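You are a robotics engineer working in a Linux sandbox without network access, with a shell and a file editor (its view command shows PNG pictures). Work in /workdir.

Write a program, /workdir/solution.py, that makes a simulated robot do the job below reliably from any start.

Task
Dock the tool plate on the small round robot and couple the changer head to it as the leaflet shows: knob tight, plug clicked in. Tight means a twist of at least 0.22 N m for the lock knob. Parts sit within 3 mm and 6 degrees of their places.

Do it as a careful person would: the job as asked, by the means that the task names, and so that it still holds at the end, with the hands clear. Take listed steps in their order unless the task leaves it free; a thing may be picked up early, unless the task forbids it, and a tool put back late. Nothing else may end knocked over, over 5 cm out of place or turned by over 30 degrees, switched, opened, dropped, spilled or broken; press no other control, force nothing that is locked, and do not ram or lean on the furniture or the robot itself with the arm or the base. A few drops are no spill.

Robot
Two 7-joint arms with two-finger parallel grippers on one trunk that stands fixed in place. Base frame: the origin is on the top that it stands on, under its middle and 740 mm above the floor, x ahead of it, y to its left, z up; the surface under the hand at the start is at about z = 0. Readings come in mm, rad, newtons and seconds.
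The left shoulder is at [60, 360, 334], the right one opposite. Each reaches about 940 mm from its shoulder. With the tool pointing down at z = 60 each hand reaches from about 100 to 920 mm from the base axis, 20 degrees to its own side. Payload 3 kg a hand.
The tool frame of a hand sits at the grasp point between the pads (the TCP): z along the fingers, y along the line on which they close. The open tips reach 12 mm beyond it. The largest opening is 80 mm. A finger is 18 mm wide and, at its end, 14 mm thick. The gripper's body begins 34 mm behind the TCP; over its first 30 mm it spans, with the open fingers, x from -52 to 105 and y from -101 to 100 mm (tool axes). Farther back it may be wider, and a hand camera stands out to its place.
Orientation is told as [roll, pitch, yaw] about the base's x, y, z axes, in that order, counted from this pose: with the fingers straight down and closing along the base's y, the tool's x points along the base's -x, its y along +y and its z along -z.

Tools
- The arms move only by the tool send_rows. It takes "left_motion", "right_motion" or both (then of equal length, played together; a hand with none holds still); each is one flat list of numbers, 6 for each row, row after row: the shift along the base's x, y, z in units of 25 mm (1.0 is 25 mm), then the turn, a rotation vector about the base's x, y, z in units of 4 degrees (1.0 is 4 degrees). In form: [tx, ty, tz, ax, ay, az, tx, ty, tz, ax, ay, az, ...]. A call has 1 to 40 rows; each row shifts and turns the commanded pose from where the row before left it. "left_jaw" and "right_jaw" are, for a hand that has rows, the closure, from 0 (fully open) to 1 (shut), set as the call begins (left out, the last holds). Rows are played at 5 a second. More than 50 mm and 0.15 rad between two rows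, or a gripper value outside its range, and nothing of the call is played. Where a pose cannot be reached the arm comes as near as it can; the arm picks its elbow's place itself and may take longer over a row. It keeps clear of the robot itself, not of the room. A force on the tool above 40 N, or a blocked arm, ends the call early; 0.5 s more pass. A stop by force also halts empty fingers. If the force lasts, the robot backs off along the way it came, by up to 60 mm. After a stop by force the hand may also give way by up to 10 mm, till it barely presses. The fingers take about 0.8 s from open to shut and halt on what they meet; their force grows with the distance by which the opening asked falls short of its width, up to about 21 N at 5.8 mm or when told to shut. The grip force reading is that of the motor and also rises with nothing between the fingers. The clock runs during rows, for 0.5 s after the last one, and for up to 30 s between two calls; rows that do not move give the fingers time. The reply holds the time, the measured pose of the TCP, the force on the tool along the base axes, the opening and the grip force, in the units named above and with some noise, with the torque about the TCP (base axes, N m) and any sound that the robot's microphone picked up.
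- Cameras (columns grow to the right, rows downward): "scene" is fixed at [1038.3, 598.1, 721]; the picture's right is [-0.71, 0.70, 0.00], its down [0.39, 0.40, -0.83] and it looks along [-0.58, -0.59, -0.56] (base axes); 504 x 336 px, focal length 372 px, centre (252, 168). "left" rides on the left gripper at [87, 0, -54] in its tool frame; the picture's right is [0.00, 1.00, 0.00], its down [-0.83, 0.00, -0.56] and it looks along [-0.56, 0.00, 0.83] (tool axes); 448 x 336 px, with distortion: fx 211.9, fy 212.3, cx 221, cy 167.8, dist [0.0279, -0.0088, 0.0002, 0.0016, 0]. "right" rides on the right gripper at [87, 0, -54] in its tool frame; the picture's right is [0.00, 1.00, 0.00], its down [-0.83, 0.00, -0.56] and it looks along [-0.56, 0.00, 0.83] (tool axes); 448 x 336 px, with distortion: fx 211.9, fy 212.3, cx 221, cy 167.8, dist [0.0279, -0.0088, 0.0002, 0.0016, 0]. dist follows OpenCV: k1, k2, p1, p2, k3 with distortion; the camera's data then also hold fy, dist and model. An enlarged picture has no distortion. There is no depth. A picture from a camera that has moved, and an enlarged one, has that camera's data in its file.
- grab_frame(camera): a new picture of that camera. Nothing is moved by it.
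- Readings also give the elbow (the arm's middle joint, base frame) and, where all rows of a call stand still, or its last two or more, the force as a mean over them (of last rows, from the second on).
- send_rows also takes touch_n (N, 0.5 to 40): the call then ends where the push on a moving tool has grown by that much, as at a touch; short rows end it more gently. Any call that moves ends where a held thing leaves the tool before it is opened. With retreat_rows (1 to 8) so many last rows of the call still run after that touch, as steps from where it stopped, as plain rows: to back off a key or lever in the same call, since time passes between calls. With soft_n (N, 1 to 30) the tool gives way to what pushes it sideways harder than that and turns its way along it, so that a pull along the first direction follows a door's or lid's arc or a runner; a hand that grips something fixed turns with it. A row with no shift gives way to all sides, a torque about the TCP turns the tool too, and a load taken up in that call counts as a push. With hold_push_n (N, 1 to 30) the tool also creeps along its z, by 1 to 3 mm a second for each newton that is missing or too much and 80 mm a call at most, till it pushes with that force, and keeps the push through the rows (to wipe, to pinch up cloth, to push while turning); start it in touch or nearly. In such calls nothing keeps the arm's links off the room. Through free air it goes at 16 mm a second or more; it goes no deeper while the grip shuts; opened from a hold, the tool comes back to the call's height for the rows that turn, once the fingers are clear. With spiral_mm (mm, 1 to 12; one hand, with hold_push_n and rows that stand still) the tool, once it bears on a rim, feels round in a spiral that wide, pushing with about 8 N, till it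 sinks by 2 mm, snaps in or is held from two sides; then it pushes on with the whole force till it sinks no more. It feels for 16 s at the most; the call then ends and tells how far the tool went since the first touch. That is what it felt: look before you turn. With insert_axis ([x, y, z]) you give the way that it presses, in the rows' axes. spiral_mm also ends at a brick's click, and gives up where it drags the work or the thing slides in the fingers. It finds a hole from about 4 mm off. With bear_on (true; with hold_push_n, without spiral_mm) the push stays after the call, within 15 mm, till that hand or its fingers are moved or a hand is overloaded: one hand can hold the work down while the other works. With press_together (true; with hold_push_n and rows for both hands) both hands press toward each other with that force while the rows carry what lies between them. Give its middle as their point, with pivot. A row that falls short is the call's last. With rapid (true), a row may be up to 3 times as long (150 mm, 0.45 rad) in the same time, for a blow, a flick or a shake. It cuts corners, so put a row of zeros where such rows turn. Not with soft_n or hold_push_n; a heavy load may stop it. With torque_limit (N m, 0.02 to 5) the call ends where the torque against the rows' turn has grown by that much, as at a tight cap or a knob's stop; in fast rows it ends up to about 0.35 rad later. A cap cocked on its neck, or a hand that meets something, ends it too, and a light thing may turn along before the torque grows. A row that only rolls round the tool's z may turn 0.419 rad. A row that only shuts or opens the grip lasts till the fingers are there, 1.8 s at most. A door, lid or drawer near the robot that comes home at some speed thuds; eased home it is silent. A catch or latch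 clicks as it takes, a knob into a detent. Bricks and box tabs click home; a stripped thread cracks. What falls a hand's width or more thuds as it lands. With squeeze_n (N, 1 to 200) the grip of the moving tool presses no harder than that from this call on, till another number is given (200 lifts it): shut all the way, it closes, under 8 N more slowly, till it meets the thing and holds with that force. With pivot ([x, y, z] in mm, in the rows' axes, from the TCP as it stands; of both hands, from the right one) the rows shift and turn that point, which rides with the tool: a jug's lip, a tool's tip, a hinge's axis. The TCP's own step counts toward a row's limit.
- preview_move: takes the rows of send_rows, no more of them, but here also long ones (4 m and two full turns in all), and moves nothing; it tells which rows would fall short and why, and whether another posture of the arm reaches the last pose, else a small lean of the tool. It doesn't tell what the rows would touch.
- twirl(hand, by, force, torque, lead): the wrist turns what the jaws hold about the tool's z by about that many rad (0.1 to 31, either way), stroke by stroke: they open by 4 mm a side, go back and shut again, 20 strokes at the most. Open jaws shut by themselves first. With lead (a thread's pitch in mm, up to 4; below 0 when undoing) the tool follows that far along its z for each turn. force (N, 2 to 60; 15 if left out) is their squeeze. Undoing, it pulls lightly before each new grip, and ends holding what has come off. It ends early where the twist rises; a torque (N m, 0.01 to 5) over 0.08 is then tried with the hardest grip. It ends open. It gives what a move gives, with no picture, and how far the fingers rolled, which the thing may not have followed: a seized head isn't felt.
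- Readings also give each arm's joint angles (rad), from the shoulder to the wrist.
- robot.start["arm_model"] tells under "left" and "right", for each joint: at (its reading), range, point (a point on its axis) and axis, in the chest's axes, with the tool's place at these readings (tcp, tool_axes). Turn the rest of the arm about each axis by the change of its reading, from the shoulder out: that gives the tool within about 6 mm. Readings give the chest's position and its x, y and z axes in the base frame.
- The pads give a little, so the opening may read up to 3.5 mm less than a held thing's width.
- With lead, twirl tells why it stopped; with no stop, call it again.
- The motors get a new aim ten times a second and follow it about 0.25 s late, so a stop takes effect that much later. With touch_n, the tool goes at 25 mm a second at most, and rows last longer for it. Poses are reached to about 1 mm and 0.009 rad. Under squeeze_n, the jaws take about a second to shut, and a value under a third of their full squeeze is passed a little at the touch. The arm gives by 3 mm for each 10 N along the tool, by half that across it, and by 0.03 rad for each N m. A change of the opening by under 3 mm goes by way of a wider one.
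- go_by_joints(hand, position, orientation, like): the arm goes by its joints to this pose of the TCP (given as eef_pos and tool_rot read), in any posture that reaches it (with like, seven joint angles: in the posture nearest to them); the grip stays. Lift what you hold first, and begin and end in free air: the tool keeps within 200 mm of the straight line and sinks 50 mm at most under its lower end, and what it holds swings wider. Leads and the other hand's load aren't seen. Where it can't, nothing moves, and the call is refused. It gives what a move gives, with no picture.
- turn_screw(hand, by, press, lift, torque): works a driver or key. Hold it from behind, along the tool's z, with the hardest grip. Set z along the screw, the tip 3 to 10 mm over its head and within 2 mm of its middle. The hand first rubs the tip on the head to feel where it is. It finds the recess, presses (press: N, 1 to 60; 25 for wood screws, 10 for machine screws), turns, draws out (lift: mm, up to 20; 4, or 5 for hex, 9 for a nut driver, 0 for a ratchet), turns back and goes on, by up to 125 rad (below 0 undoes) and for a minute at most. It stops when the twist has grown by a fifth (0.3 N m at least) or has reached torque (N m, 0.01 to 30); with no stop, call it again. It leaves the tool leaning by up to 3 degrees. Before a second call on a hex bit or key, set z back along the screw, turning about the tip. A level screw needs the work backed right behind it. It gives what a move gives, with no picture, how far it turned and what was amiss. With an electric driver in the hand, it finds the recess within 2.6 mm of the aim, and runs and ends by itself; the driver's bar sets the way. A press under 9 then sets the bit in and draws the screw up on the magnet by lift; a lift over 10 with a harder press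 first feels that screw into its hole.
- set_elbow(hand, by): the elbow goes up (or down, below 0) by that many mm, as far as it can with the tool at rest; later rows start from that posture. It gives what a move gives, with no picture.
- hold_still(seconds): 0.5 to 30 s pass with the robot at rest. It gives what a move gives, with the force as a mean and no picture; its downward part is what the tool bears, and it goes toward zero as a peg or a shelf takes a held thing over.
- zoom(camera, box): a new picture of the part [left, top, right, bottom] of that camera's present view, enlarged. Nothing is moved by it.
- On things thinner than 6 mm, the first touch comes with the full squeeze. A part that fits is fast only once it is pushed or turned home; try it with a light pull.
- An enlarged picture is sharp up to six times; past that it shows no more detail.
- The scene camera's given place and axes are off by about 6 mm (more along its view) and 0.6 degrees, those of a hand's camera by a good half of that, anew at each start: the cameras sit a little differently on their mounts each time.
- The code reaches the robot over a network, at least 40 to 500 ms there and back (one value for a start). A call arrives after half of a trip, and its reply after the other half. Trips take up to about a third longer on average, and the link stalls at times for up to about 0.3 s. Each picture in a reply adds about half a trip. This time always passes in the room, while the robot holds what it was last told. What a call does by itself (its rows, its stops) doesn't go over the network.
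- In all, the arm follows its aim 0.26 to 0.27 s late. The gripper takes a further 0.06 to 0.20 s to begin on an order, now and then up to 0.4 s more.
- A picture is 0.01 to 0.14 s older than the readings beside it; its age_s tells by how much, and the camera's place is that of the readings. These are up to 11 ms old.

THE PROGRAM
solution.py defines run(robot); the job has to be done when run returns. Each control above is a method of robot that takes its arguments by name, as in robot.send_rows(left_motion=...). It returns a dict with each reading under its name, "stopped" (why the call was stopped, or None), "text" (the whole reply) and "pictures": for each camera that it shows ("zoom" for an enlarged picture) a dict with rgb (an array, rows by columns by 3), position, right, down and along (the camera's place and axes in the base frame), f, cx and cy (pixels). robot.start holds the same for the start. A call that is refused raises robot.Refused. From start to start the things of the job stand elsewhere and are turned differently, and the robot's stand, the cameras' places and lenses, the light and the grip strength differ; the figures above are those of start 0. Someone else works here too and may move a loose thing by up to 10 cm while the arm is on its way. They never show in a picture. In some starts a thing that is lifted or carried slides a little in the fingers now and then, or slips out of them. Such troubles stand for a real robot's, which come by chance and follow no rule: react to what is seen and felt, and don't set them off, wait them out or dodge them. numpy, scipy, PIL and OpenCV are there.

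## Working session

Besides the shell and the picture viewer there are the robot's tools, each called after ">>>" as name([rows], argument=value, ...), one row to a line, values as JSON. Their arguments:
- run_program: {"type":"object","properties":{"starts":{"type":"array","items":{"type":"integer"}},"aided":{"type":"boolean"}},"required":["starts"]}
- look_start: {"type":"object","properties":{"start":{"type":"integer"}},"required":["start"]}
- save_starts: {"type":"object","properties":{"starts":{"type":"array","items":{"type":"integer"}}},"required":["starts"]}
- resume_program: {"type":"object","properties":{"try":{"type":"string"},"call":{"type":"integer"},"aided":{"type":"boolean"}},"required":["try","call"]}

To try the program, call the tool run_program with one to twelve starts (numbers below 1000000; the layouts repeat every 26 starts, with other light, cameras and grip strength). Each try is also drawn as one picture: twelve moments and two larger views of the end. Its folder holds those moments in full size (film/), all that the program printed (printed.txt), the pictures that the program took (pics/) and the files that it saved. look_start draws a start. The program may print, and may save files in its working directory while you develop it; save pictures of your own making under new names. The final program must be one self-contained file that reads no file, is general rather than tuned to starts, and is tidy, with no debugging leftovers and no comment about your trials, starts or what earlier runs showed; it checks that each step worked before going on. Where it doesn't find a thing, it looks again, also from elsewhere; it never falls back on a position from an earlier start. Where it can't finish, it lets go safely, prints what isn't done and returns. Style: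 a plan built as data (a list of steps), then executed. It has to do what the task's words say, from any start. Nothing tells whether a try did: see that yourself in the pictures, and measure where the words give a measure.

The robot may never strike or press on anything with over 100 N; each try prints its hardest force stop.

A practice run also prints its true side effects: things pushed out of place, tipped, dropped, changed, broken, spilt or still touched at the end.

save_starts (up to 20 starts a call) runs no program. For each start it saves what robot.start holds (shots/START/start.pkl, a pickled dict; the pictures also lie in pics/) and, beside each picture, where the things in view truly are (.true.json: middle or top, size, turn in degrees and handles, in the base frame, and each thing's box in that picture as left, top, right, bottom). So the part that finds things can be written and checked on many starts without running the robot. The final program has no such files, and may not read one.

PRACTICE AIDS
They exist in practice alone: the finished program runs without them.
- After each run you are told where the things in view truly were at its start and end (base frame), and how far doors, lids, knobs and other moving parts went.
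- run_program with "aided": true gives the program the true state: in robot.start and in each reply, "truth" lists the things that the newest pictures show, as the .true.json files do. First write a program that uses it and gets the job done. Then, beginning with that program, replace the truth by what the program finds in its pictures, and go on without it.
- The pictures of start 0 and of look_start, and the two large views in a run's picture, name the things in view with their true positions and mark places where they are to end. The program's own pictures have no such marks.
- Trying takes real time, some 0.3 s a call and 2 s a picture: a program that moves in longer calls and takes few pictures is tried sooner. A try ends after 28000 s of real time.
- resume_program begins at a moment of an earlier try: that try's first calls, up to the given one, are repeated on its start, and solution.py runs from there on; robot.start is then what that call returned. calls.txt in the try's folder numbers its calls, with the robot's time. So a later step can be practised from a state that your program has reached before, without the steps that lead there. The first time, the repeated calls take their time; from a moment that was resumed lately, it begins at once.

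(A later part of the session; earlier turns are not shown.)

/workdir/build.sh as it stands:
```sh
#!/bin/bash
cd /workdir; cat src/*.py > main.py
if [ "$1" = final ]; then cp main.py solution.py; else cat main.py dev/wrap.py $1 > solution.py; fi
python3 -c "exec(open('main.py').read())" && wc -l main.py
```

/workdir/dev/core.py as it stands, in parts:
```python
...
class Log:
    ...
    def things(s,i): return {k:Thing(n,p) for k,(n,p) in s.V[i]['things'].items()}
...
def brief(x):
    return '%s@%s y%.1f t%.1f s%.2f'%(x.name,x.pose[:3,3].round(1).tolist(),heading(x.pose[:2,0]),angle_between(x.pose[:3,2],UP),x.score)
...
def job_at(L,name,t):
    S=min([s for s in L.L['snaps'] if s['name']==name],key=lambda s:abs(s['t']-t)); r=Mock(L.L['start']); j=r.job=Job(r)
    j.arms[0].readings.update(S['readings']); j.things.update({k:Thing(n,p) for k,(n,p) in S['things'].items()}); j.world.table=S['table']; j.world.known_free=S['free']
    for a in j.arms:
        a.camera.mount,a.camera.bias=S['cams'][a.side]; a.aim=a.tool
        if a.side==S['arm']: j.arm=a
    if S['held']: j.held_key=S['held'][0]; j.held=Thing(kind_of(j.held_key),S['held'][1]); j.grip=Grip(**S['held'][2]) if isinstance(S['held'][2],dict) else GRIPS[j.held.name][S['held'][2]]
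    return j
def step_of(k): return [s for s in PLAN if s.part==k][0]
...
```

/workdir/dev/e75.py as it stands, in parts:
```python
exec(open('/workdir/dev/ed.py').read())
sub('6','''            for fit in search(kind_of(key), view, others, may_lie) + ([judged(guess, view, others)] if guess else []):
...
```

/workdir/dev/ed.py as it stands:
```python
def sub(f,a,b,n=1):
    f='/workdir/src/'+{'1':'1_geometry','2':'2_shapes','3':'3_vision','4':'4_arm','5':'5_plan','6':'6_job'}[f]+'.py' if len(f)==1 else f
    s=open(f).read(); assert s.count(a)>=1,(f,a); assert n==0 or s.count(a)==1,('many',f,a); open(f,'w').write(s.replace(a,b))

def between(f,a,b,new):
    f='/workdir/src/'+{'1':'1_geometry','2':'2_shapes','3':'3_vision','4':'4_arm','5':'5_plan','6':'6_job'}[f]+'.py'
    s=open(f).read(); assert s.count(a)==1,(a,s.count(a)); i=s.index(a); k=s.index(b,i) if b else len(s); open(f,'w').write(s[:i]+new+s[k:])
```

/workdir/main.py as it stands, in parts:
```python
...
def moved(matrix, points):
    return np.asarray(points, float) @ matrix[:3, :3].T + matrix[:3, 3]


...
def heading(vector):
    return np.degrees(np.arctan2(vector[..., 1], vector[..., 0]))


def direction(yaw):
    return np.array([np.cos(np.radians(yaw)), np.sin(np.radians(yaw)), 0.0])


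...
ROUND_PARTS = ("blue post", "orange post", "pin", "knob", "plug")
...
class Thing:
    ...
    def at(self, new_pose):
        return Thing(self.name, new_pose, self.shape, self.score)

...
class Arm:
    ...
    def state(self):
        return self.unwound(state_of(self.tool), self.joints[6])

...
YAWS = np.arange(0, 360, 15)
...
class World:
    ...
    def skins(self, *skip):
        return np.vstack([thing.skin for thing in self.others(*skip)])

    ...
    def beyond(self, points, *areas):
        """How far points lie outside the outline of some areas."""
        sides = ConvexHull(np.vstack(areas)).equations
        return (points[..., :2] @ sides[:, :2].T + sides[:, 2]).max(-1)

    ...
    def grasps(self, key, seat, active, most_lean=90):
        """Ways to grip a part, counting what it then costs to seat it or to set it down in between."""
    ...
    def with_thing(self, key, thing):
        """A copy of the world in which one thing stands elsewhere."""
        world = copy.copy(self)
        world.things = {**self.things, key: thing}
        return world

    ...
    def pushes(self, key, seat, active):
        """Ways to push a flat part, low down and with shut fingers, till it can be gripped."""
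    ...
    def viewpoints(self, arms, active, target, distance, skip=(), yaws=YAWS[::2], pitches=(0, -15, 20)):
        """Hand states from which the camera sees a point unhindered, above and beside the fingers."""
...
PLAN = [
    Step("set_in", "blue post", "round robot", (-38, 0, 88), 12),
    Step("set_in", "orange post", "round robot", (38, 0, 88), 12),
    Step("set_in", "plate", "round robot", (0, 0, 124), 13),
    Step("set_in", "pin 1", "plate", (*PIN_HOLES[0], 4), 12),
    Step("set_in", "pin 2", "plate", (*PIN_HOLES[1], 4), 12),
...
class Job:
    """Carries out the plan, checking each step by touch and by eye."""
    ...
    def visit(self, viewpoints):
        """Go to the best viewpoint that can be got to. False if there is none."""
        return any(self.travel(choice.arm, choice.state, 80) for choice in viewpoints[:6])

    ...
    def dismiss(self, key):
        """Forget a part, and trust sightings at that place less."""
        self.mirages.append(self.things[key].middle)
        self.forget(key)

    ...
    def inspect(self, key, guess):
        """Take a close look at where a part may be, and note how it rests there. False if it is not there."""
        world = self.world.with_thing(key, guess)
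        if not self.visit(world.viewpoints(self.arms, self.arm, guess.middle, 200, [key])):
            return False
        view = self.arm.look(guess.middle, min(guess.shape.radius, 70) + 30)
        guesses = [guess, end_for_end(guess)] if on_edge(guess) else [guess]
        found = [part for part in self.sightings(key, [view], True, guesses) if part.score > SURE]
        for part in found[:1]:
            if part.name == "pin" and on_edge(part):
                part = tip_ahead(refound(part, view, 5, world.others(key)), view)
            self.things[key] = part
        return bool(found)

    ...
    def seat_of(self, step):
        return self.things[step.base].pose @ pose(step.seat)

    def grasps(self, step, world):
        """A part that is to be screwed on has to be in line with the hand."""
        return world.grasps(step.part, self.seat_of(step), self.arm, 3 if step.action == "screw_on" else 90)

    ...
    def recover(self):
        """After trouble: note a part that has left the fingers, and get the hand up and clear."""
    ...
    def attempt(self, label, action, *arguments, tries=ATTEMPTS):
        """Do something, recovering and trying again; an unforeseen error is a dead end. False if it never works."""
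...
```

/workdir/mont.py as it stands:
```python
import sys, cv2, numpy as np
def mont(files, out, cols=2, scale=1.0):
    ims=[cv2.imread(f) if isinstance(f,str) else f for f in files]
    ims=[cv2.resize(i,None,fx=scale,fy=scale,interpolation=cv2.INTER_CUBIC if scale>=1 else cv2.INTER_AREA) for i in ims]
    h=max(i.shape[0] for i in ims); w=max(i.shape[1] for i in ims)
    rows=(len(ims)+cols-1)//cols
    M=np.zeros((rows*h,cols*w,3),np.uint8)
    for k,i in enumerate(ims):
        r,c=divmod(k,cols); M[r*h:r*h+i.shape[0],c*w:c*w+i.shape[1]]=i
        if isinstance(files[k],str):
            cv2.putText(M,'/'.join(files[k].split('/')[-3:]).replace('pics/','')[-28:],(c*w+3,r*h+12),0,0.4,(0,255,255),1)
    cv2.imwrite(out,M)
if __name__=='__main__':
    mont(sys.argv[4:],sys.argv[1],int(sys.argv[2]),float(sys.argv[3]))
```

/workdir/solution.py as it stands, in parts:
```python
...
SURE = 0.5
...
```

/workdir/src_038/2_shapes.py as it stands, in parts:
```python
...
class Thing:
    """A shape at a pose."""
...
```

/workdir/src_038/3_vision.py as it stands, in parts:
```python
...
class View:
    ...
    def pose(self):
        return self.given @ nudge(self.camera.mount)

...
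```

```bash
cd /workdir && sed -n 300,362p src/6_job.py; cat dev/wrap.py; ls runs/040_start238; tail -5 runs/040_start238/calls.txt | cut -c1-200
```

```text
    def look_again(self, key):
        """Measure a loose part from close by, unless it is hidden. One that has gone is forgotten."""
        part, others = self.things[key], self.world.others(key)
        view = self.arm.look(part.middle, min(part.shape.radius, 70) + 22)
        if visible_share(part, view, others) > 0.3:
            part = self.things[key] = refound(part, view, 14, others)
            reverse = refound(end_for_end(part), view, 5, others) if on_edge(part) else part
            if reverse.score > max(part.score + 0.08, SURE):
                self.things[key] = reverse
                raise Trouble(f"the {key} lies the other way round")
            if part.score < 0.45:
                self.dismiss(key)
                raise Trouble(f"the {key} is not where it was")
        return part

    def look_in_hand(self):
        """Measure how the held part lies in the fingers. Returns the picture."""
        tool = self.arm.tool
        part = self.held.at(tool @ self.held.pose)
        view = self.arm.look(part.middle, min(part.shape.radius, 40) + 18)
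        view.hand.shape = hand_shape(round(max(self.arm.opening, self.grip.width + 1)), False)
        part = fit_in_hand(part, view, tool)
        if part.score < 0.25:
            raise Trouble(f"the {self.held_key} cannot be made out in the fingers")
        self.held = in_hand(part, tool)
        return view

    # Picking up and setting down.

    def seat_of(self, step):
        return self.things[step.base].pose @ pose(step.seat)

    def grasps(self, step, world):
        """A part that is to be screwed on has to be in line with the hand."""
        return world.grasps(step.part, self.seat_of(step), self.arm, 3 if step.action == "screw_on" else 90)

    def fetch(self, step):
        """Get the part into a grip from which it can be seated."""
        for turn in range(6):
            self.find(step)
            choices = self.grasps(step, self.world)
            choice = self.approach(choices, HOVER)
            if choice:
                self.pick(step.part, choice)
                if choice.direct:
                    return
                self.set_down(step)
            elif not choices or turn > 1:
                self.push_clear(step)
        raise Trouble(f"no good grip on the {step.part}")

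    def pick(self, key, choice):
        arm, planned = self.arm, self.things[key]

        def grasp_on(part):
            state = state_of(part.pose @ inverse(planned.pose) @ tool_poses(choice.state)[0])
            return np.r_[state[:3], choice.state[3] + wrapped(state[3] - choice.state[3]), choice.state[4]]

        state = grasp_on(self.look_again(key))
        way = np.array([entry_to(self.things[key], state, choice.opening), state])
        self.world.failures.append(choice)
        if not np.isfinite(self.world.rate(arm, way, choice.opening, [key], margin=choice.grip.margin - 1.3)).all():
            raise Trouble(f"the {key} stands too close to something for this grip")

# ======================= DEV WRAPPER
import pickle, time, traceback
LOG=dict(views=[],snaps=[],moves=[]); T0=time.time(); LOGF=open('dev.txt','w'); CUR={}
def dprint(*a):
    t=CUR['job'].arms[0].readings['time_s'] if 'job' in CUR else 0
    print('%6.1f'%t,*a,file=LOGF,flush=True)
class Spy:
    def __init__(s,r): s._r=r; s.start=r.start; s.Refused=r.Refused; s.truth=r.start.get('truth')
    def __getattr__(s,n):
        f=getattr(s._r,n)
        def g(**k):
            r=f(**k)
            if n=='zoom':
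                j=CUR['job']; h=k['camera']; a=[a for a in j.arms if a.side==h]
                LOG['views'].append(dict(cam=h,pic=r['pictures']['zoom'],truth=r.get('truth'),tag='/'.join(STACK[-3:]),tool=a[0].tool if a else None,opening=a[0].opening if a else None,mount=a[0].camera.mount.copy() if a else np.zeros(6),bias=a[0].camera.bias.copy() if a else np.zeros(3),things={k:(t.name,t.pose.copy()) for k,t in j.things.items()},held=(j.held_key,j.held.pose.copy()) if j.held else None))
                dprint('      pic',len(LOG['views'])-1,h)
            elif n=='preview_move':
                if 'fall short' in r['text']: dprint('      preview:',r['text'][:230].replace('\n',' '))
            else:
                h='left' if ('left_motion' in k or k.get('hand')=='left') else 'right'
                LOG['moves'].append((n,h,k,{a:b for a,b in r.items() if a not in ('pictures','truth')}))
                extra=[l for l in r['text'].split('\n') if not l.startswith(('left_','right_','chest','time_s','stopped','left joints','right joints'))]
                dprint('     ',n[:5],h[0],len(k.get(h+'_motion',[]))//6,{a:(round(b,2) if isinstance(b,float) else b) for a,b in k.items() if 'motion' not in a},r[h+'_eef_pos'],np.degrees(r[h+'_tool_rot']).round(1).tolist(),'F',r[h+'_force'],*(['tz',r[h+'_ft_torque'][2],r[h+'_grasp_force']] if STACK[-1:]==['tighten'] else []),'w',r[h+'_gripper_width'],'q',np.round(r[h+'_joint angles'],1).tolist() if n!='send_rows' or len(k.get(h+'_motion',[]))>60 else '','TOUCH' if 'changed by as much' in (r['stopped'] or '') else (r['stopped'] or '').replace('stopped in ','')[:130],str(extra)[:300] if extra else '')
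            return r
        return g
STACK=[]
def brief(x):
    if isinstance(x,Thing): return '%s@%s y%.1f t%.1f s%.2f'%(x.name,x.pose[:3,3].round(1).tolist(),heading(x.pose[:2,0]),angle_between(x.pose[:3,2],UP),x.score)
    if isinstance(x,Step): return x.part
    if isinstance(x,Arm): return x.side
    if isinstance(x,Choice): return '%s c%.0f %s w%s d%s'%(x.arm.side,x.cost,x.state.round().tolist(),x.grip and x.grip.width,x.direct)
    if isinstance(x,(str,int,float)): return x
    return ''
def traced(name):
    f=getattr(Job,name)
    def g(self,*a,**k):
        CUR['job']=self; STACK.append(name); dprint(' '*len(STACK)+name,*[brief(x) for x in a]); c0=time.process_time()
        rd=self.arms[0].readings
        LOG['snaps'].append(dict(name=name,t=rd['time_s'],args=[brief(x) for x in a],readings={k:v for k,v in rd.items() if k not in ('pictures','truth','arm_model','text')},things={k:(t.name,t.pose.copy()) for k,t in self.things.items()},held=(self.held_key,self.held.pose.copy(),dict(self.grip.__dict__)) if self.held else None,table=self.world.table,free=self.world.known_free,arm=self.arm.side,cams={x.side:(x.camera.mount.copy(),x.camera.bias.copy()) for x in self.arms}))
        try:
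            r=f(self,*a,**k); note=''
            if name=='look_in_hand': note='%s lean %.1f'%(brief(self.held),lean(self.held))
            if name=='calibrate': note='%s mount %s bias %s'%(brief(self.things['round robot']),a[0].camera.mount.round(2),a[0].camera.bias.round(2))
            if name=='look_again': note=brief(r)
            if name=='adjust': note=brief(self.things[a[0]])
            if name=='confirm': note='%s seat %s'%(brief(self.things[a[0].part]),self.seat_of(a[0])[:3,3].round(1))
            if name=='lower': note='foot %.1f seat %.1f'%(self.foot_height(),self.seat_of(a[0])[2,3])
            if name=='prepare': note='; '.join(brief(self.things[k]) if k in self.things else k+' MISSING' for k in SEARCH_ORDER)
            if name=='inspect': note=brief(self.things[a[0]]) if r else 'NOT THERE'
            if name=='find_work': note=brief(self.things['round robot'])
            if name=='feel_top': note='%.2f'%r
            if name=='approach': note=brief(r) if r else 'NONE of %d'%len(a[0])
            if name=='note_leaflet': note=brief(self.things.get('leaflet'))
            if note or time.process_time()-c0>3: dprint(' '*len(STACK)+'=>',name,note,'cpu %.1f'%(time.process_time()-c0))
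            return r
        except Trouble as t:
            dprint(' '*len(STACK)+'TROUBLE',name,t); raise
        except Exception:
            if len(STACK)==1: dprint('ERROR',traceback.format_exc().replace('Traceback','Trace')); print('ERROR',traceback.format_exc()[-300:])
            raise
        finally: STACK.pop()
    setattr(Job,name,g)
for n in 'prepare survey note_leaflet find_work tighten calibrate inspect approach feel_top stand_back park find look_again look_in_hand fetch pick set_down push_clear line_up adjust lower set_in screw_on click_in confirm recover let_go carry_out'.split(): 
    if hasattr(Job,n): traced(n)
_run=run
def run(robot):
    try: _run(Spy(robot))
    except Exception: dprint(traceback.format_exc()); print(traceback.format_exc()[-200:])
    finally:
        LOG['start']=robot.start; pickle.dump(LOG,open('log.pkl','wb')); import resource; print('cpu %.0f s %d MB'%(time.process_time(),resource.getrusage(0).ru_maxrss/1024))
calls.txt
film
film.png
pics
printed.txt
solution.py
548 740.3 s send_rows
549 740.5 s zoom
550 740.9 s zoom
551 741.6 s preview_move
552 743.6 s send_rows
```

```bash
cd /workdir && cat > /tmp/t238.py <<'EOF'
exec(open('/workdir/dev/core.py').read())
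L=Log('032_start212')
print(sorted({s['name'] for s in L.L['snaps']}))
for s in L.L['snaps']:
    if s['name'] in('fetch',): print(s['name'],round(s['t']),s['held'] and s['held'][0])
EOF
python3 /tmp/t238.py
```

```text
['adjust', 'approach', 'calibrate', 'click_in', 'confirm', 'feel_top', 'fetch', 'find', 'find_work', 'let_go', 'line_up', 'look_again', 'look_in_hand', 'lower', 'note_leaflet', 'park', 'pick', 'prepare', 'recover', 'screw_on', 'set_in', 'stand_back', 'survey', 'tighten']
fetch 94 None
fetch 154 None
fetch 190 None
fetch 230 None
fetch 274 None
fetch 316 None
fetch 350 None
fetch 595 None
```

```bash
cd /workdir && cat > /tmp/t238.py <<'EOF'
exec(open('/workdir/dev/core.py').read())
L=Log('032_start212')
j=job_at(L,'fetch',350)
for k,t in j.things.items(): print(k,brief(t))
print([ (a.side,a.state.round()) for a in j.arms])
kn=Thing('knob',pose((94,-242,0)))
w=j.world.with_thing('knob',kn)
for d in (200,240,290,340,400,480):
    v=w.viewpoints(j.arms,j.arm,kn.middle,d,['knob'])
    v2=w.viewpoints(j.arms,j.arm,kn.middle,d,['knob'],YAWS,(0,-15,20,-28,35,48))
    print(d,len(v),[(c.arm.side,round(c.cost),c.state.round().tolist()) for c in v[:2]],len(v2),[(c.arm.side,round(c.cost),c.state.round().tolist()) for c in v2[:2]])
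st=step_of('knob')
g=j.grasps(st,w)
print(len(g),[(c.arm.side,round(c.cost),c.state.round().tolist(),c.direct,c.grip.rough) for c in g[:5]])
p=w.pushes('knob',j.seat_of(st),j.arm)
print(len(p),[(c.arm.side,round(c.cost),c.state.round().tolist()) for c in p[:5]])
EOF
python3 /tmp/t238.py; grep -n "def search" -A48 src/3_vision.py; grep -n "arm base" -B2 -A4 src/2_shapes.py
```

```text
round robot round robot@[379.9, -199.4, 0.0] y-89.9 t0.0 s0.00
leaflet leaflet@[669.9, -48.6, 0.0] y-103.0 t0.0 s0.00
holder holder@[360.6, 71.5, 0.0] y90.0 t0.0 s0.00
plate plate@[379.5, -198.5, 124.0] y-90.2 t0.0 s0.00
head head@[379.5, -198.4, 140.0] y-90.4 t0.0 s0.00
knob knob@[150.1, -190.7, 0.0] y0.0 t0.0 s0.00
plug plug@[440.4, 61.0, -0.0] y0.0 t0.0 s0.00
blue post blue post@[380.1, -161.6, 88.0] y-89.9 t0.0 s0.00
orange post orange post@[380.1, -237.0, 88.0] y-89.9 t0.0 s0.00
pin 1 pin@[395.0, -178.6, 128.0] y-89.9 t0.0 s0.00
pin 2 pin@[394.8, -218.0, 128.0] y-90.2 t0.0 s0.00
[('left', array([ 565.,   70.,  329., -120.,    0.])), ('right', array([ 379., -197.,  213.,   89.,   -0.]))]
200 0 [] 15 [('right', 24, [118.0, -154.0, 108.0, 75.0, 35.0]), ('right', 25, [140.0, -163.0, 108.0, 60.0, 35.0])]
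240 4 [('left', 45, [114.0, -207.0, 176.0, -120.0, -15.0]), ('left', 45, [94.0, -202.0, 176.0, -90.0, -15.0])] 27 [('right', 19, [159.0, -129.0, 120.0, 60.0, 48.0]), ('right', 19, [186.0, -150.0, 120.0, 45.0, 48.0])]
290 3 [('left', 38, [128.0, -182.0, 216.0, -120.0, -15.0]), ('left', 50, [154.0, -208.0, 216.0, -150.0, -15.0])] 37 [('right', 18, [134.0, -94.0, 165.0, 75.0, 48.0]), ('right', 18, [171.0, -109.0, 165.0, 60.0, 48.0])]
340 8 [('right', 24, [143.0, -157.0, 257.0, 240.0, -15.0]), ('right', 26, [94.0, -144.0, 257.0, 270.0, -15.0])] 57 [('right', 18, [127.0, -119.0, 243.0, 75.0, 35.0]), ('right', 18, [158.0, -132.0, 243.0, 60.0, 35.0])]
400 15 [('right', 19, [160.0, -127.0, 306.0, 240.0, -15.0]), ('right', 20, [94.0, -180.0, 328.0, 90.0, 20.0])] 70 [('right', 16, [264.0, -144.0, 269.0, 210.0, -28.0]), ('right', 16, [283.0, -191.0, 269.0, 195.0, -28.0])]
480 20 [('right', 14, [94.0, -180.0, 408.0, 90.0, 20.0]), ('right', 15, [183.0, -88.0, 372.0, 240.0, -15.0])] 84 [('right', 14, [94.0, -180.0, 408.0, 90.0, 20.0]), ('right', 15, [110.0, -182.0, 408.0, 75.0, 20.0])]
15 [('left', 139, [94.0, -242.0, 18.0, -105.0, -25.0], False, False), ('left', 146, [94.0, -242.0, 18.0, -105.0, -30.0], False, False), ('left', 149, [94.0, -242.0, 18.0, -90.0, -25.0], False, False), ('left', 157, [94.0, -242.0, 17.0, -105.0, -15.0], False, False), ('left', 158, [94.0, -242.0, 18.0, -120.0, -25.0], False, False)]
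4 [('left', 268, [141.0, -242.0, 17.0, -90.0, -21.0]), ('left', 274, [134.0, -242.0, 17.0, -90.0, -21.0]), ('left', 288, [141.0, -242.0, 17.0, -90.0, -21.0]), ('left', 295, [134.0, -242.0, 17.0, -90.0, -21.0])]
363:def search(name, view, others=(), may_lie=False):
364-    """Things of this kind that a picture seems to show. Those that lie or lean have to fit a little better."""
365-    shape, found = SHAPES[name], []
366-    solid = max(shape.solids, key=lambda each: (each.colour in HUES, bool(each.colour), each.hull.volume))
367-    large_others = [other for other in others if other.shape.radius > 0.6 * shape.radius]
368-    leans = [tipped([68]), tipped([112])] if name in ROUND_PARTS else [tipped(rolls=LEANS), tipped(pitches=LEANS)]
369-    site_count = 3 if solid.colour in HUES else 24 if may_lie and name == "pin" else 8
370-    for site in itertools.islice(seeds(view, solid, large_others), site_count):
371-        fits = [judged(guess, view, others) for guess in likely_poses(name, view, solid, site, rest_poses(name))]
372-        for tip in FALLEN.get(name, tipped([90])) if may_lie else ():
373-            guesses = likely_poses(name, view, solid, site, rest_poses(name, [tip]))
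374-            fits += [doubted(judged(guess, view, others), 0.06) for guess in guesses + list(map(end_for_end, guesses))]
375-        for tips in leans if may_lie and name != "pin" and all(fit.score < 0.65 for fit in fits) else ():
376-            fits += [doubted(judged_leaning(guess, view, others), 0.12)
377-                     for guess in likely_poses(name, view, solid, site, rest_poses(name, tips))]
378-        for fit in fits:
379-            clash = any(other.distance(fit.skin).min() < -6 or other.distance(fit.middle) < 3 for other in large_others)
380-            if not clash and visible_share(fit, view, others) > 0.55:
381-                found.append(fit)
382-    return found
383-
384-
385-def refound(thing, view, radius, others, slack=None):
386-    """As judged, for a thing that may have shifted by up to that radius."""
387-    guesses = thing, slide(thing, view, radius, others)
388-    return max((judged(guess, view, others, slack) for guess in guesses), key=by_score)
389-
390-
391-def dullness(pin, view, others=()):
392-    """From 0 to 1, how little a pin's top outshines its rim. Edges and holes of other things have no such shine."""
393-    points, normals = moved(pin.pose, pin.shape.faces[:, :3]), pin.shape.faces[:, 3:] @ pin.pose[:3, :3].T
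394-    facing = np.where(view.shows(points, others), (normals * unit(view.eye - points)).sum(1), -1)
395-    light = np.log(sample(view.rgb, view.project(points)[None])[0].mean(1) + 8)
396-    top, rim = light[(facing > 0.35) & (normals[:, 2] > 0.7)], light[np.abs(facing) < 0.5]
397-    return float(ramp(np.percentile(top, 80) - np.percentile(rim, 75), 0.27, 0.07)) if len(top) and len(rim) else 1.0
398-
399-
400-def tip_ahead(pin, view):
401-    """A lying pin, turned end for end if its patch of colour tapers the other way. Its edges are too faint to tell."""
402-    axis = pin.pose[:3, 2]
403-    across, along = np.mgrid[-11:11.1:0.5, -25:25.1:0.5][..., None]
404-    points = pin.middle + along * axis + across * unit(np.cross(axis, view.eye - pin.middle))
405-    chroma = sample(view.chroma, view.project(points))
406-    tinge = length(chroma - np.median(chroma[[0, -1]], axis=(0, 1))).astype(np.float32)
407-    stencil = ramp(-pin.distance(points), -0.4, 1.0)[5:-5, 8:-8]
408-    ahead, behind = (cv2.matchTemplate(tinge, each, cv2.TM_CCOEFF_NORMED).max() for each in (stencil, stencil[:, ::-1]))
409-    return pin if ahead > behind else end_for_end(pin)
410-
411-
169-    "mast": Shape([turned("", (55, 0), (55, 50)), Solid("", box((-130, 70), (-35, 35), (50, 115))),
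170-                   Solid("", circle(22, 115, 12), circle(22, 800, 12) - (165, 0, 0))], step=14),
171:    "arm base": Shape([turned("", (80, 0), (70, 400)),
172-                       Solid("", box((-155, 35), (-100, 100), (0, 20)), box((-155, 0), (-75, 75), (110,)))], step=20),
173-}
174-
175-
```

```bash
cd /workdir && python3 - <<'EOF'
exec(open('/workdir/dev/ed.py').read())
sub('6','''        """Take a close look at where a part may be, and note how it rests there. False if it is not there."""
        world = self.world.with_thing(key, guess)
        if not self.visit(world.viewpoints(self.arms, self.arm, guess.middle, 200, [key])):
            return False
''','''        """Look from as near as can be at where a part may be, and note how it rests. False if it is not there."""
        world = self.world.with_thing(key, guess)
        if not any(self.visit(world.viewpoints(self.arms, self.arm, guess.middle, distance, [key]))
                   for distance in (200, 270, 350, 450)):
            return False
''')
EOF
./build.sh && nproc && for d in runs/*/; do [ -f $d/log.pkl ] && echo -n "$(basename $d) "; done | tr ' ' '\n' | tail -70 | tr '\n' ' '
```

```text
2243 main.py
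2
022_start89 022_start90 022_start91 024_start104 024_start105 024_start108 024_start109 024_start112 024_start113 024_start114 024_start119 024_start122 024_start33 024_start81 024_start91 025_start130 025_start136 025_start144 025_start146 026_start134 027_start157 027_start162 028_start182 028_start183 028_start184 028_start185 028_start186 028_start188 028_start190 028_start193 029_start184 029_start185 029_start186 029_start191 029_start193 029_start196 030_start184 030_start196 032_start208 032_start209 032_start210 032_start211 032_start212 032_start213 032_start214 032_start215 032_start216 032_start217 032_start218 032_start219 035_start102 035_start24 035_start50 035_start76 036_start128 036_start154 036_start168 036_start46 036_start47 036_start48 036_start49 036_start51 037_start168 037_start46 037_start48 037_start92 037_start93 037_start94 037_start95 037_start96 
```

```bash
cd /workdir && cat > dev/moved.py <<'EOF'
# where could a moved part be unseen or ungrippable?
import os
os.environ['OMP_NUM_THREADS']='1'; os.environ['OPENBLAS_NUM_THREADS']='1'
exec(open('/workdir/dev/core.py').read())
import re
from multiprocessing import Pool
runs={}
for d in sorted(glob.glob('/workdir/runs/0[23]*/log.pkl')):
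    r=d.split('/')[-2]
    if r[:3] in('035','036','037','039'): continue
    if 'The job is done' in open('/workdir/runs/'+r+'/printed.txt').read(): runs[int(r.split('start')[1])%26]=r
def one(lay):
    L=Log(runs[lay]); rng=np.random.default_rng(lay+int(sys.argv[1])); out=[]; seen=set()
    for s in L.L['snaps']:
        if s['name']!='fetch' or s['args'][0] in seen: continue
        key=s['args'][0]; seen.add(key)
        j=job_at(L,'fetch',s['t'])
        if key not in j.things or 'pin' in key: continue
        p0=j.things[key]; st=step_of(key)
        for n in range(int(sys.argv[2])):
            for _ in range(50):
                sh=rng.uniform(60,100)*direction(rng.uniform(0,360))
                p=p0.at(pose(sh)@p0.pose@pose(yaw=rng.uniform(-25,25)))
                if p.distance(j.world.skins(key)).min()>8 and j.world.beyond(p.skin,j.world.table).max()<-10: break
            else: continue
            w=j.world.with_thing(key,p)
            d=next((d for d in (200,270,350,450) if w.viewpoints(j.arms,j.arm,p.middle,d,[key])),None)
            g=j.grasps(st,w); how='direct' if g and g[0].direct else 'regrip' if g else None
            if how is None:
                how='push' if (p.name not in ROUND_PARTS or p.name=='knob') and w.pushes(key,j.seat_of(st),j.arm) else 'NONE'
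            out.append((lay,key,p.pose[:3,3].round().tolist(),round(heading(p.pose[:2,0])),d,how,runs[lay],round(s['t'])))
    return out
if __name__=='__main__':
    print(len(runs),'layouts')
    with Pool(int(sys.argv[3])) as P: R=sum(P.map(one,sorted(runs),1),[])
    import collections
    print(collections.Counter((r[4],r[5]) for r in R))
    for r in R:
        if r[4] is None or r[5]=='NONE': print(r)
    pickle.dump(R,open('/tmp/moved.pkl','wb'))
EOF
(time python3 dev/moved.py 0 4 3) > /tmp/moved.txt 2>&1 &
sleep 2; echo started
```

```text
started
```

>>> run_program(starts=[238], aided=true)

```text
start 238: the program ran to its end; ended at 653 s after 347 calls; force stops 0; side effects: none; picture: runs/041_start238/film.png
truly, at the start (base frame, mm): blue rest post middle [499.0, -17.0, 25.0], turned -69.0 degrees; orange rest post middle [173.0, -120.0, 25.0], turned 177.0 degrees; oval tool plate middle [320.0, -400.0, 27.0], turned -75.0 degrees; guide pin middle [490.0, 146.0, 18.0], turned 177.0 degrees; changer head middle [489.0, -487.0, 13.0], turned -37.0 degrees; lock knob middle [150.0, -192.0, 9.0], turned 64.0 degrees; code plug middle [440.0, 59.0, 22.0], turned 35.0 degrees; leaflet middle [669.0, -50.0, 133.0], turned -103.0 degrees; small round robot middle [380.0, -200.0, 50.0], turned -90.0 degrees; peg holder middle [360.0, 70.0, 9.0], turned -90.0 degrees
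truly, at the end (base frame, mm): oval tool plate middle [380.0, -199.0, 151.0], turned -90.0 degrees; changer head middle [380.0, -198.0, 153.0], turned -90.0 degrees; lock knob middle [380.0, -199.0, 175.0], turned 83.0 degrees; code plug middle [380.0, -264.0, 178.0], turned 109.0 degrees; peg holder middle [360.0, 70.0, 9.0], turned -90.0 degrees; leaflet middle [669.0, -50.0, 133.0], turned -103.0 degrees; small round robot middle [380.0, -200.0, 50.0], turned -90.0 degrees
blue post: done
orange post: done
plate: the plate has left the fingers
plate: done
pin 1: done
pin 2: done
head: done
knob: tightened with 0.32 N m
knob: done
plug: done
The job is done.
cpu 32 s 283 MB
```

```bash
cd /workdir && cat /tmp/moved.txt; ls dev; sed -n 262,300p runs/040_start238/calls.txt | tr '\n' ';'; ls runs/040_start238/pics | grep png | sed -n 50,75p | tr '\n' ' '
```

```text
18 layouts
Counter({(200, 'direct'): 395, (200, 'regrip'): 21, (200, 'push'): 14, (450, 'regrip'): 1, (200, 'NONE'): 1})
(9, 'head', [496.0, -240.0, -0.0], 33, 200, 'NONE', '032_start217', 376)

real	5m32.793s
user	9m51.201s
sys	0m2.299s
a1.py
a10.py
a11.py
a12.py
a13.py
a14.py
a15.py
a16.py
a17.py
a18.py
a19.py
a2.py
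a20.py
a21.py
a22.py
a23.py
a24.py
a25.py
a26.py
a27.py
a28.py
a29.py
a3.py
a30.py
a31.py
a32.py
a33.py
a34.py
a35.py
a36.py
a37.py
a38.py
a39.py
a4.py
a40.py
a41.py
a42.py
a43.py
a44.py
a45.py
a46.py
a47.py
a48.py
a49.py
a5.py
a50.py
a51.py
a52.py
a53.py
a54.py
a55.py
a56.py
a57.py
a58.py
a59.py
a6.py
a60.py
a61.py
a62.py
a63.py
a64.py
a65.py
a66.py
a67.py
a68.py
a69.py
a7.py
a70.py
a71.py
a72.py
a73.py
a74.py
a8.py
a9.py
b1.py
b10.py
b11.py
b2.py
b3.py
b4.py
b5.py
b6.py
b7.py
b8.py
b9.py
c1.py
cases.txt
core.py
drops.py
drops.txt
e1.py
e2.py
e3.py
e4.py
e5.py
e6.py
e61.py
e62.py
e63.py
e64.py
e65.py
e66.py
e7.py
e70.py
e71.py
e72.py
e73.py
e74.py
e75.py
e8.py
e9.py
ed.py
edge.py
fit0.py
h1.py
handlib.py
insp0.pkl
insp1.pkl
jumps.py
k1.py
k2.py
k3.py
k4.py
lib0.py
lib1.py
lint.py
m1.py
m10.py
m2.py
m3.py
m4.py
m5.py
m6.py
m7.py
m8.py
m9.py
mkhand.py
moved.py
p1.py
par3.pkl
pinfeat.pkl
pins.pkl
pins2.pkl
pinset0.pkl
pinset1.pkl
plot.py
pull_probe.py
resume.py
resume.txt
resume_n.txt
s1.py
s2.py
s3.py
sheet.py
slides.py
solution_022.py
stress.py
sw.pkl
t_gbj.py
throw.py
top.py
track.py
truth.py
upside.py
wrap.py
x1.py
x2.py
262 375.9 s preview_move;263 380.1 s send_rows;264 381.7 s go_by_joints;265 383.3 s go_by_joints;266 384.9 s send_rows;267 385.2 s zoom;268 385.6 s zoom;269 386.7 s preview_move;270 389.5 s send_rows;271 389.8 s zoom;272 390.1 s zoom;273 391.0 s preview_move;274 394.4 s send_rows;275 394.6 s zoom;276 395.0 s zoom;277 395.5 s preview_move;278 398.9 s send_rows;279 399.1 s zoom;280 399.5 s zoom;281 400.2 s preview_move;282 402.4 s send_rows;283 402.6 s preview_move;284 406.0 s send_rows;285 406.3 s zoom;286 406.7 s zoom;287 407.7 s preview_move;288 410.7 s send_rows;289 411.0 s preview_move;290 413.4 s send_rows;291 413.6 s zoom;292 414.0 s zoom;293 414.5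 s preview_move;294 416.9 s send_rows;295 417.1 s zoom;296 417.5 s zoom;297 418.1 s preview_move;298 420.5 s send_rows;299 420.8 s preview_move;300 423.8 s send_rows;283_zoom.png 284_zoom.png 299_zoom.png 300_zoom.png 306_zoom.png 307_zoom.png 311_zoom.png 312_zoom.png 315_zoom.png 316_zoom.png 319_zoom.png 320_zoom.png 325_zoom.png 326_zoom.png 332_zoom.png 333_zoom.png 336_zoom.png 337_zoom.png 342_zoom.png 343_zoom.png 346_zoom.png 347_zoom.png 353_zoom.png 354_zoom.png 363_zoom.png 364_zoom.png 
```

```bash
cd /workdir && cat dev/resume.py; cat dev/resume.txt; sed -n 232,262p runs/040_start238/calls.txt | tr '\n' ';'; ls runs/040_start238/pics | grep png | sed -n 40,50p | tr '\n' ' '; grep -c zoom runs/040_start238/calls.txt; grep -n zoom runs/040_start238/calls.txt | sed -n 42,52p | tr '\n' ';'
```

```text
# ======================= DEV: resume shim (cases in dev/resume.txt: run folder per line)
def _run(spy):
    st=spy.start; t=st['time_s']; best=None
    for run_ in open('/workdir/dev/resume.txt').read().split():
        L=pickle.load(open('/workdir/runs/%s/log.pkl'%run_,'rb'))
        for n,h,k,rep in L['moves']:
            d=abs(rep['time_s']-t)*0.2+np.abs(np.r_[np.subtract(rep['left_eef_pos'],st['left_eef_pos']),np.subtract(rep['right_eef_pos'],st['right_eef_pos'])]).sum()
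            if best is None or d<best[0]: best=(d,run_,rep['time_s'])
        del L
    L=pickle.load(open('/workdir/runs/%s/log.pkl'%best[1],'rb')); print('resumed',best)
    S=min([s for s in L['snaps'] if s['t']>=best[2]-0.01],key=lambda s:s['t'])
    spy.start=spy._r.start={**L['start'],**{k:v for k,v in st.items() if k not in('pictures','arm_model')}}
    job=Job(spy); CUR['job']=job
    job.things.update({k:Thing(n,p) for k,(n,p) in S['things'].items()}); job.world.table=S['table']; job.world.known_free=S['free']
    for a in job.arms:
        a.camera.mount,a.camera.bias=S['cams'][a.side]; a.aim=a.tool
        if a.side==S['arm']: job.arm=a
    if S['held']: job.held_key=S['held'][0]; job.held=Thing(kind_of(job.held_key),S['held'][1]); job.grip=Grip(**S['held'][2])
    cur=[s['args'][0] for s in L['snaps'] if s['name'] in('set_in','screw_on','click_in') and s['t']<=S['t']][-1]
    remaining=PLAN[[s.part for s in PLAN].index(cur):][:int(open('/workdir/dev/resume_n.txt').read())]; del L
    try:
        job.recover()
        while remaining and job.attempt(remaining[0].part, getattr(job, remaining[0].action), remaining[0]):
            print(f"{remaining.pop(0).part}: done")
    finally:
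        job.attempt("hands clear", job.stand_back, tries=2)
        print("Not done: " + ", ".join(step.part for step in remaining) if remaining else "The job is done.")
025_start133
025_start134
025_start149
025_start132
025_start141
025_start137
232 336.1 s send_rows;233 337.1 s send_rows;234 338.5 s send_rows;235 339.9 s send_rows;236 340.1 s zoom;237 341.8 s preview_move;238 344.0 s send_rows;239 345.2 s go_by_joints;240 345.4 s preview_move;241 349.9 s send_rows;242 350.1 s zoom;243 350.7 s preview_move;244 352.9 s send_rows;245 353.2 s zoom;246 353.5 s zoom;247 354.6 s preview_move;248 358.7 s send_rows;249 358.9 s preview_move;250 361.4 s send_rows;251 362.8 s go_by_joints;252 364.1 s go_by_joints;253 365.3 s send_rows;254 366.5 s go_by_joints;255 367.7 s send_rows;256 368.9 s go_by_joints;257 370.2 s send_rows;258 371.4 s go_by_joints;259 373.0 s send_rows;260 373.2 s zoom;261 373.6 s zoom;262 375.9 s preview_move;203_zoom.png 211_zoom.png 215_zoom.png 225_zoom.png 236_zoom.png 246_zoom.png 249_zoom.png 257_zoom.png 273_zoom.png 280_zoom.png 283_zoom.png 160
211:211 305.6 s zoom;214:214 310.1 s zoom;221:221 320.0 s zoom;236:236 340.1 s zoom;242:242 350.1 s zoom;245:245 353.2 s zoom;246:246 353.5 s zoom;260:260 373.2 s zoom;261:261 373.6 s zoom;267:267 385.2 s zoom;268:268 385.6 s zoom;
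```

```bash
cd /workdir && cat > dev/resume238.py <<'EOF'

def _run(spy):
    st=spy.start; L=pickle.load(open('/workdir/runs/041_start238/log.pkl','rb'))
    S=[s for s in L['snaps'] if s['name']=='screw_on'][0]
    spy.start=spy._r.start={**L['start'],**{k:v for k,v in st.items() if k not in('pictures','arm_model')}}
    job=Job(spy); CUR['job']=job
    job.things.update({k:Thing(n,p) for k,(n,p) in S['things'].items()}); job.world.table=S['table']; job.world.known_free=S['free']
    for a in job.arms:
        a.camera.mount,a.camera.bias=S['cams'][a.side]; a.aim=a.tool
    job.arm=min(job.arms,key=lambda a:a.state[2]); job.dismiss('knob'); del L
    remaining=PLAN[6:]
    try:
        job.recover()
        while remaining and job.attempt(remaining[0].part, getattr(job, remaining[0].action), remaining[0]):
            print(f"{remaining.pop(0).part}: done")
    finally:
        job.attempt("hands clear", job.stand_back, tries=2)
        print("Not done: " + ", ".join(step.part for step in remaining) if remaining else "The job is done.")
EOF
./build.sh dev/resume238.py
```

```text
2243 main.py
```

>>> resume_program(try="040_start238", call=242, aided=true)

```text
start 238: the program ran to its end; ended at 1505 s after 688 calls; force stops 0; side effects: none; picture: runs/042_start238/film.png
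truly, at the start (base frame, mm): blue rest post middle [499.0, -17.0, 25.0], turned -69.0 degrees; orange rest post middle [173.0, -120.0, 25.0], turned 177.0 degrees; oval tool plate middle [320.0, -400.0, 27.0], turned -75.0 degrees; guide pin middle [490.0, 146.0, 18.0], turned 177.0 degrees; changer head middle [489.0, -487.0, 13.0], turned -37.0 degrees; lock knob middle [150.0, -192.0, 9.0], turned 64.0 degrees; code plug middle [440.0, 59.0, 22.0], turned 35.0 degrees; leaflet middle [669.0, -50.0, 133.0], turned -103.0 degrees; small round robot middle [380.0, -200.0, 50.0], turned -90.0 degrees; peg holder middle [360.0, 70.0, 9.0], turned -90.0 degrees
truly, at the end (base frame, mm): oval tool plate middle [380.0, -200.0, 151.0], turned -89.0 degrees; changer head middle [380.0, -197.0, 153.0], turned -89.0 degrees; lock knob middle [380.0, -200.0, 175.0], turned 161.0 degrees; code plug middle [381.0, -263.0, 178.0], turned 109.0 degrees; peg holder middle [360.0, 70.0, 9.0], turned -90.0 degrees; leaflet middle [669.0, -50.0, 133.0], turned -103.0 degrees; small round robot middle [380.0, -200.0, 50.0], turned -90.0 degrees
knob: the fingers did not close on the knob
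knob: the knob is out of reach
knob: the knob is out of reach
knob: tightened with 0.40 N m
knob: done
plug: done
The job is done.
cpu 245 s 169 MB
```

```bash
cd /workdir; grep -E "inspect|approach|TROUBLE|pick|push_clear|set_down|look_again|=> look_in" runs/042_start238/dev.txt | grep -v " approach  *55" | cut -c1-130 | awk 'NR<=70'; grep -c "=> inspect" runs/042_start238/dev.txt
```

```text
 353.2      inspect knob knob@[92.6, -241.9, -0.0] y0.0 t0.0 s0.91
 358.8      => inspect knob@[93.0, -242.0, -0.0] y0.0 t0.0 s0.85 cpu 0.7
 386.7     => approach NONE of 12 cpu 1.6
 417.1     => approach NONE of 21 cpu 2.4
 432.6     => approach NONE of 21 cpu 1.4
 432.6     push_clear knob
 467.3      => approach left c702 [140.0, -242.0, 17.0, -90.0, -21.0] wNone dTrue cpu 0.3
 470.3       send_ l 13 {'touch_n': 15} [135.6, -240.8, 17.6] [0.0, -21.0, -89.9] F [-0.3, -0.6, 0.4] w 0.3 q [1.3, 0.7, 0.1, 2.2,
 473.9      inspect knob knob@[105.9, -240.7, -0.0] y0.0 t0.0 s0.85
 521.5      => inspect knob@[93.0, -242.3, -0.0] y0.0 t0.0 s0.81 cpu 3.3
 521.5     => push_clear  cpu 32.2
 587.7     => approach NONE of 20 cpu 6.0
 587.7     push_clear knob
 624.5      => approach left c748 [140.0, -242.0, 17.0, -90.0, -21.0] wNone dTrue cpu 0.3
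 624.5       send_ l 12 {'touch_n': 6} [140.0, -244.2, 72.4] [0.2, -21.1, -90.2] F [0.5, -0.6, 1.3] w 0.1 q [1.5, 0.6, 0.0, 2.2, 0
 625.5       send_ l 13 {'touch_n': 15} [140.0, -244.2, 72.5] [0.2, -21.1, -90.2] F [0.1, -0.7, 0.4] w 0.1 q [1.5, 0.6, 0.0, 2.2, 
 629.0      inspect knob knob@[110.3, -244.1, -0.0] y0.0 t0.0 s0.81
 650.1      => inspect knob@[92.9, -242.5, 0.0] y0.0 t0.0 s0.79 cpu 1.7
 650.1     => push_clear  cpu 35.0
 713.2     => approach NONE of 22 cpu 5.6
 713.2     push_clear knob
 751.3      => approach left c899 [140.0, -242.0, 17.0, -90.0, -21.0] wNone dTrue cpu 0.2
 754.3       send_ l 13 {'touch_n': 15} [137.1, -242.3, 17.7] [0.0, -21.0, -90.0] F [-0.3, -0.8, 0.5] w 0.1 q [1.4, 0.7, 0.1, 2.1,
 758.2      inspect knob knob@[107.4, -242.2, 0.0] y0.0 t0.0 s0.79
 776.7      => inspect knob@[92.9, -242.4, -0.0] y0.0 t0.0 s0.80 cpu 1.6
 776.7     => push_clear  cpu 31.9
 845.8     => approach right c444 [94.0, -238.0, 17.0, 75.0, 50.0] w35 dFalse cpu 2.8
 845.8     pick knob right c444 [94.0, -238.0, 17.0, 75.0, 50.0] w35 dFalse
 845.8      look_again knob
 845.8      => look_again knob@[92.8, -242.1, -0.0] y0.0 t0.0 s0.74 cpu 0.1
 848.3       send_ r 11 {'touch_n': 6} [94.2, -238.3, 47.1] [-0.4, 50.1, 74.6] F [0.6, 0.2, 0.4] w 55.0 q [0.9, 0.2, 0.4, 2.9, -0.
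 850.0      look_again knob
 850.0      => look_again knob@[92.8, -242.3, -0.0] y0.0 t0.0 s0.77 cpu 0.1
 850.0       send_ r 3 {} [94.2, -238.4, 47.2] [-0.4, 50.1, 74.6] F [0.5, 0.2, -0.4] w 55.0 q   ["right hand out of reach, approac
 851.5       send_ r 3 {} [94.2, -238.4, 47.2] [-0.4, 50.1, 74.6] F [0.7, 0.6, 0.0] w 55.0 q   ["right hand out of reach, approach
 852.4       send_ r 3 {} [94.2, -238.4, 47.2] [-0.4, 50.1, 74.6] F [-0.3, 0.5, -0.3] w 55.0 q   ["right hand out of reach, approa
 853.4       send_ r 3 {} [94.2, -238.4, 47.2] [-0.4, 50.1, 74.6] F [-0.2, 0.5, 0.2] w 55.0 q   ["right hand out of reach, approac
 854.4       send_ r 3 {} [94.2, -238.4, 47.2] [-0.4, 50.1, 74.6] F [-0.8, 0.7, -0.7] w 55.0 q   ["right hand out of reach, approa
 859.1     TROUBLE pick the fingers did not close on the knob
 859.1    TROUBLE fetch the fingers did not close on the knob
 859.1   TROUBLE line_up the fingers did not close on the knob
 859.1  TROUBLE screw_on the fingers did not close on the knob
 870.7      inspect knob knob@[92.9, -242.4, -0.0] y0.0 t0.0 s0.84
 874.1      => inspect knob@[93.1, -242.4, -0.0] y0.0 t0.0 s0.74 cpu 0.5
 907.2     => approach NONE of 23 cpu 2.4
 921.6     => approach NONE of 23 cpu 1.5
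 934.7     => approach NONE of 23 cpu 1.4
 934.7     push_clear knob
 934.7      => approach NONE of 4 cpu 2.0
 934.7     TROUBLE push_clear the knob is out of reach
 934.7    TROUBLE fetch the knob is out of reach
 934.7   TROUBLE line_up the knob is out of reach
 934.7  TROUBLE screw_on the knob is out of reach
 973.0      inspect knob knob@[92.7, -242.3, -0.0] y0.0 t0.0 s0.73
 975.7      => inspect knob@[93.2, -242.2, -0.0] y0.0 t0.0 s0.63 cpu 0.4
1038.6     => approach NONE of 20 cpu 4.0
1076.2     => approach NONE of 20 cpu 2.8
1090.8     => approach NONE of 20 cpu 1.6
1090.8     push_clear knob
1090.8      => approach NONE of 4 cpu 2.1
1090.8     TROUBLE push_clear the knob is out of reach
1090.8    TROUBLE fetch the knob is out of reach
1090.8   TROUBLE line_up the knob is out of reach
1090.8  TROUBLE screw_on the knob is out of reach
1129.1      inspect knob knob@[92.9, -242.3, -0.0] y0.0 t0.0 s0.64
1140.5      => inspect knob@[92.9, -242.5, -0.0] y0.0 t0.0 s0.55 cpu 0.7
1188.0     => approach right c794 [94.0, -238.0, 17.0, 75.0, 50.0] w35 dFalse cpu 4.2
1188.0     pick knob right c794 [94.0, -238.0, 17.0, 75.0, 50.0] w35 dFalse
1188.0      look_again knob
1188.0      => look_again knob@[93.0, -242.4, -0.0] y0.0 t0.0 s0.76 cpu 0.1
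8
```

```bash
cd /workdir && python3 - <<'EOF'
exec(open('/workdir/dev/ed.py').read())
sub('6','''        """Look from as near as can be at where a part may be, and note how it rests. False if it is not there."""
        world = self.world.with_thing(key, guess)
        if not any(self.visit(world.viewpoints(self.arms, self.arm, guess.middle, distance, [key]))
                   for distance in (200, 270, 350, 450)):
            return False
''','''        """Look from as near as can be at where a part may be, and note how it rests. False if it is not there."""
        world = self.world.with_thing(key, guess)
        distances = (200, 270, 350, 450) if guess.score > SURE else (200,)
        if not any(self.visit(world.viewpoints(self.arms, self.arm, guess.middle, each, [key])) for each in distances):
            return False
''')
EOF
./build.sh final && python3 dev/lint.py; diff solution.py solution_038.py; cp solution.py solution_043.py; grep -nE "open\(|pickle|truth" solution.py | head
```

```text
2243 main.py
unused __post_init__ 303
Counter({115: 34, 120: 9})
1862c1862
<         """Look from as near as can be at where a part may be, and note how it rests. False if it is not there."""
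---
>         """Take a close look at where a part may be, and note how it rests there. False if it is not there."""
1864,1865c1864
<         distances = (200, 270, 350, 450) if guess.score > SURE else (200,)
<         if not any(self.visit(world.viewpoints(self.arms, self.arm, guess.middle, each, [key])) for each in distances):
---
>         if not self.visit(world.viewpoints(self.arms, self.arm, guess.middle, 200, [key])):
```

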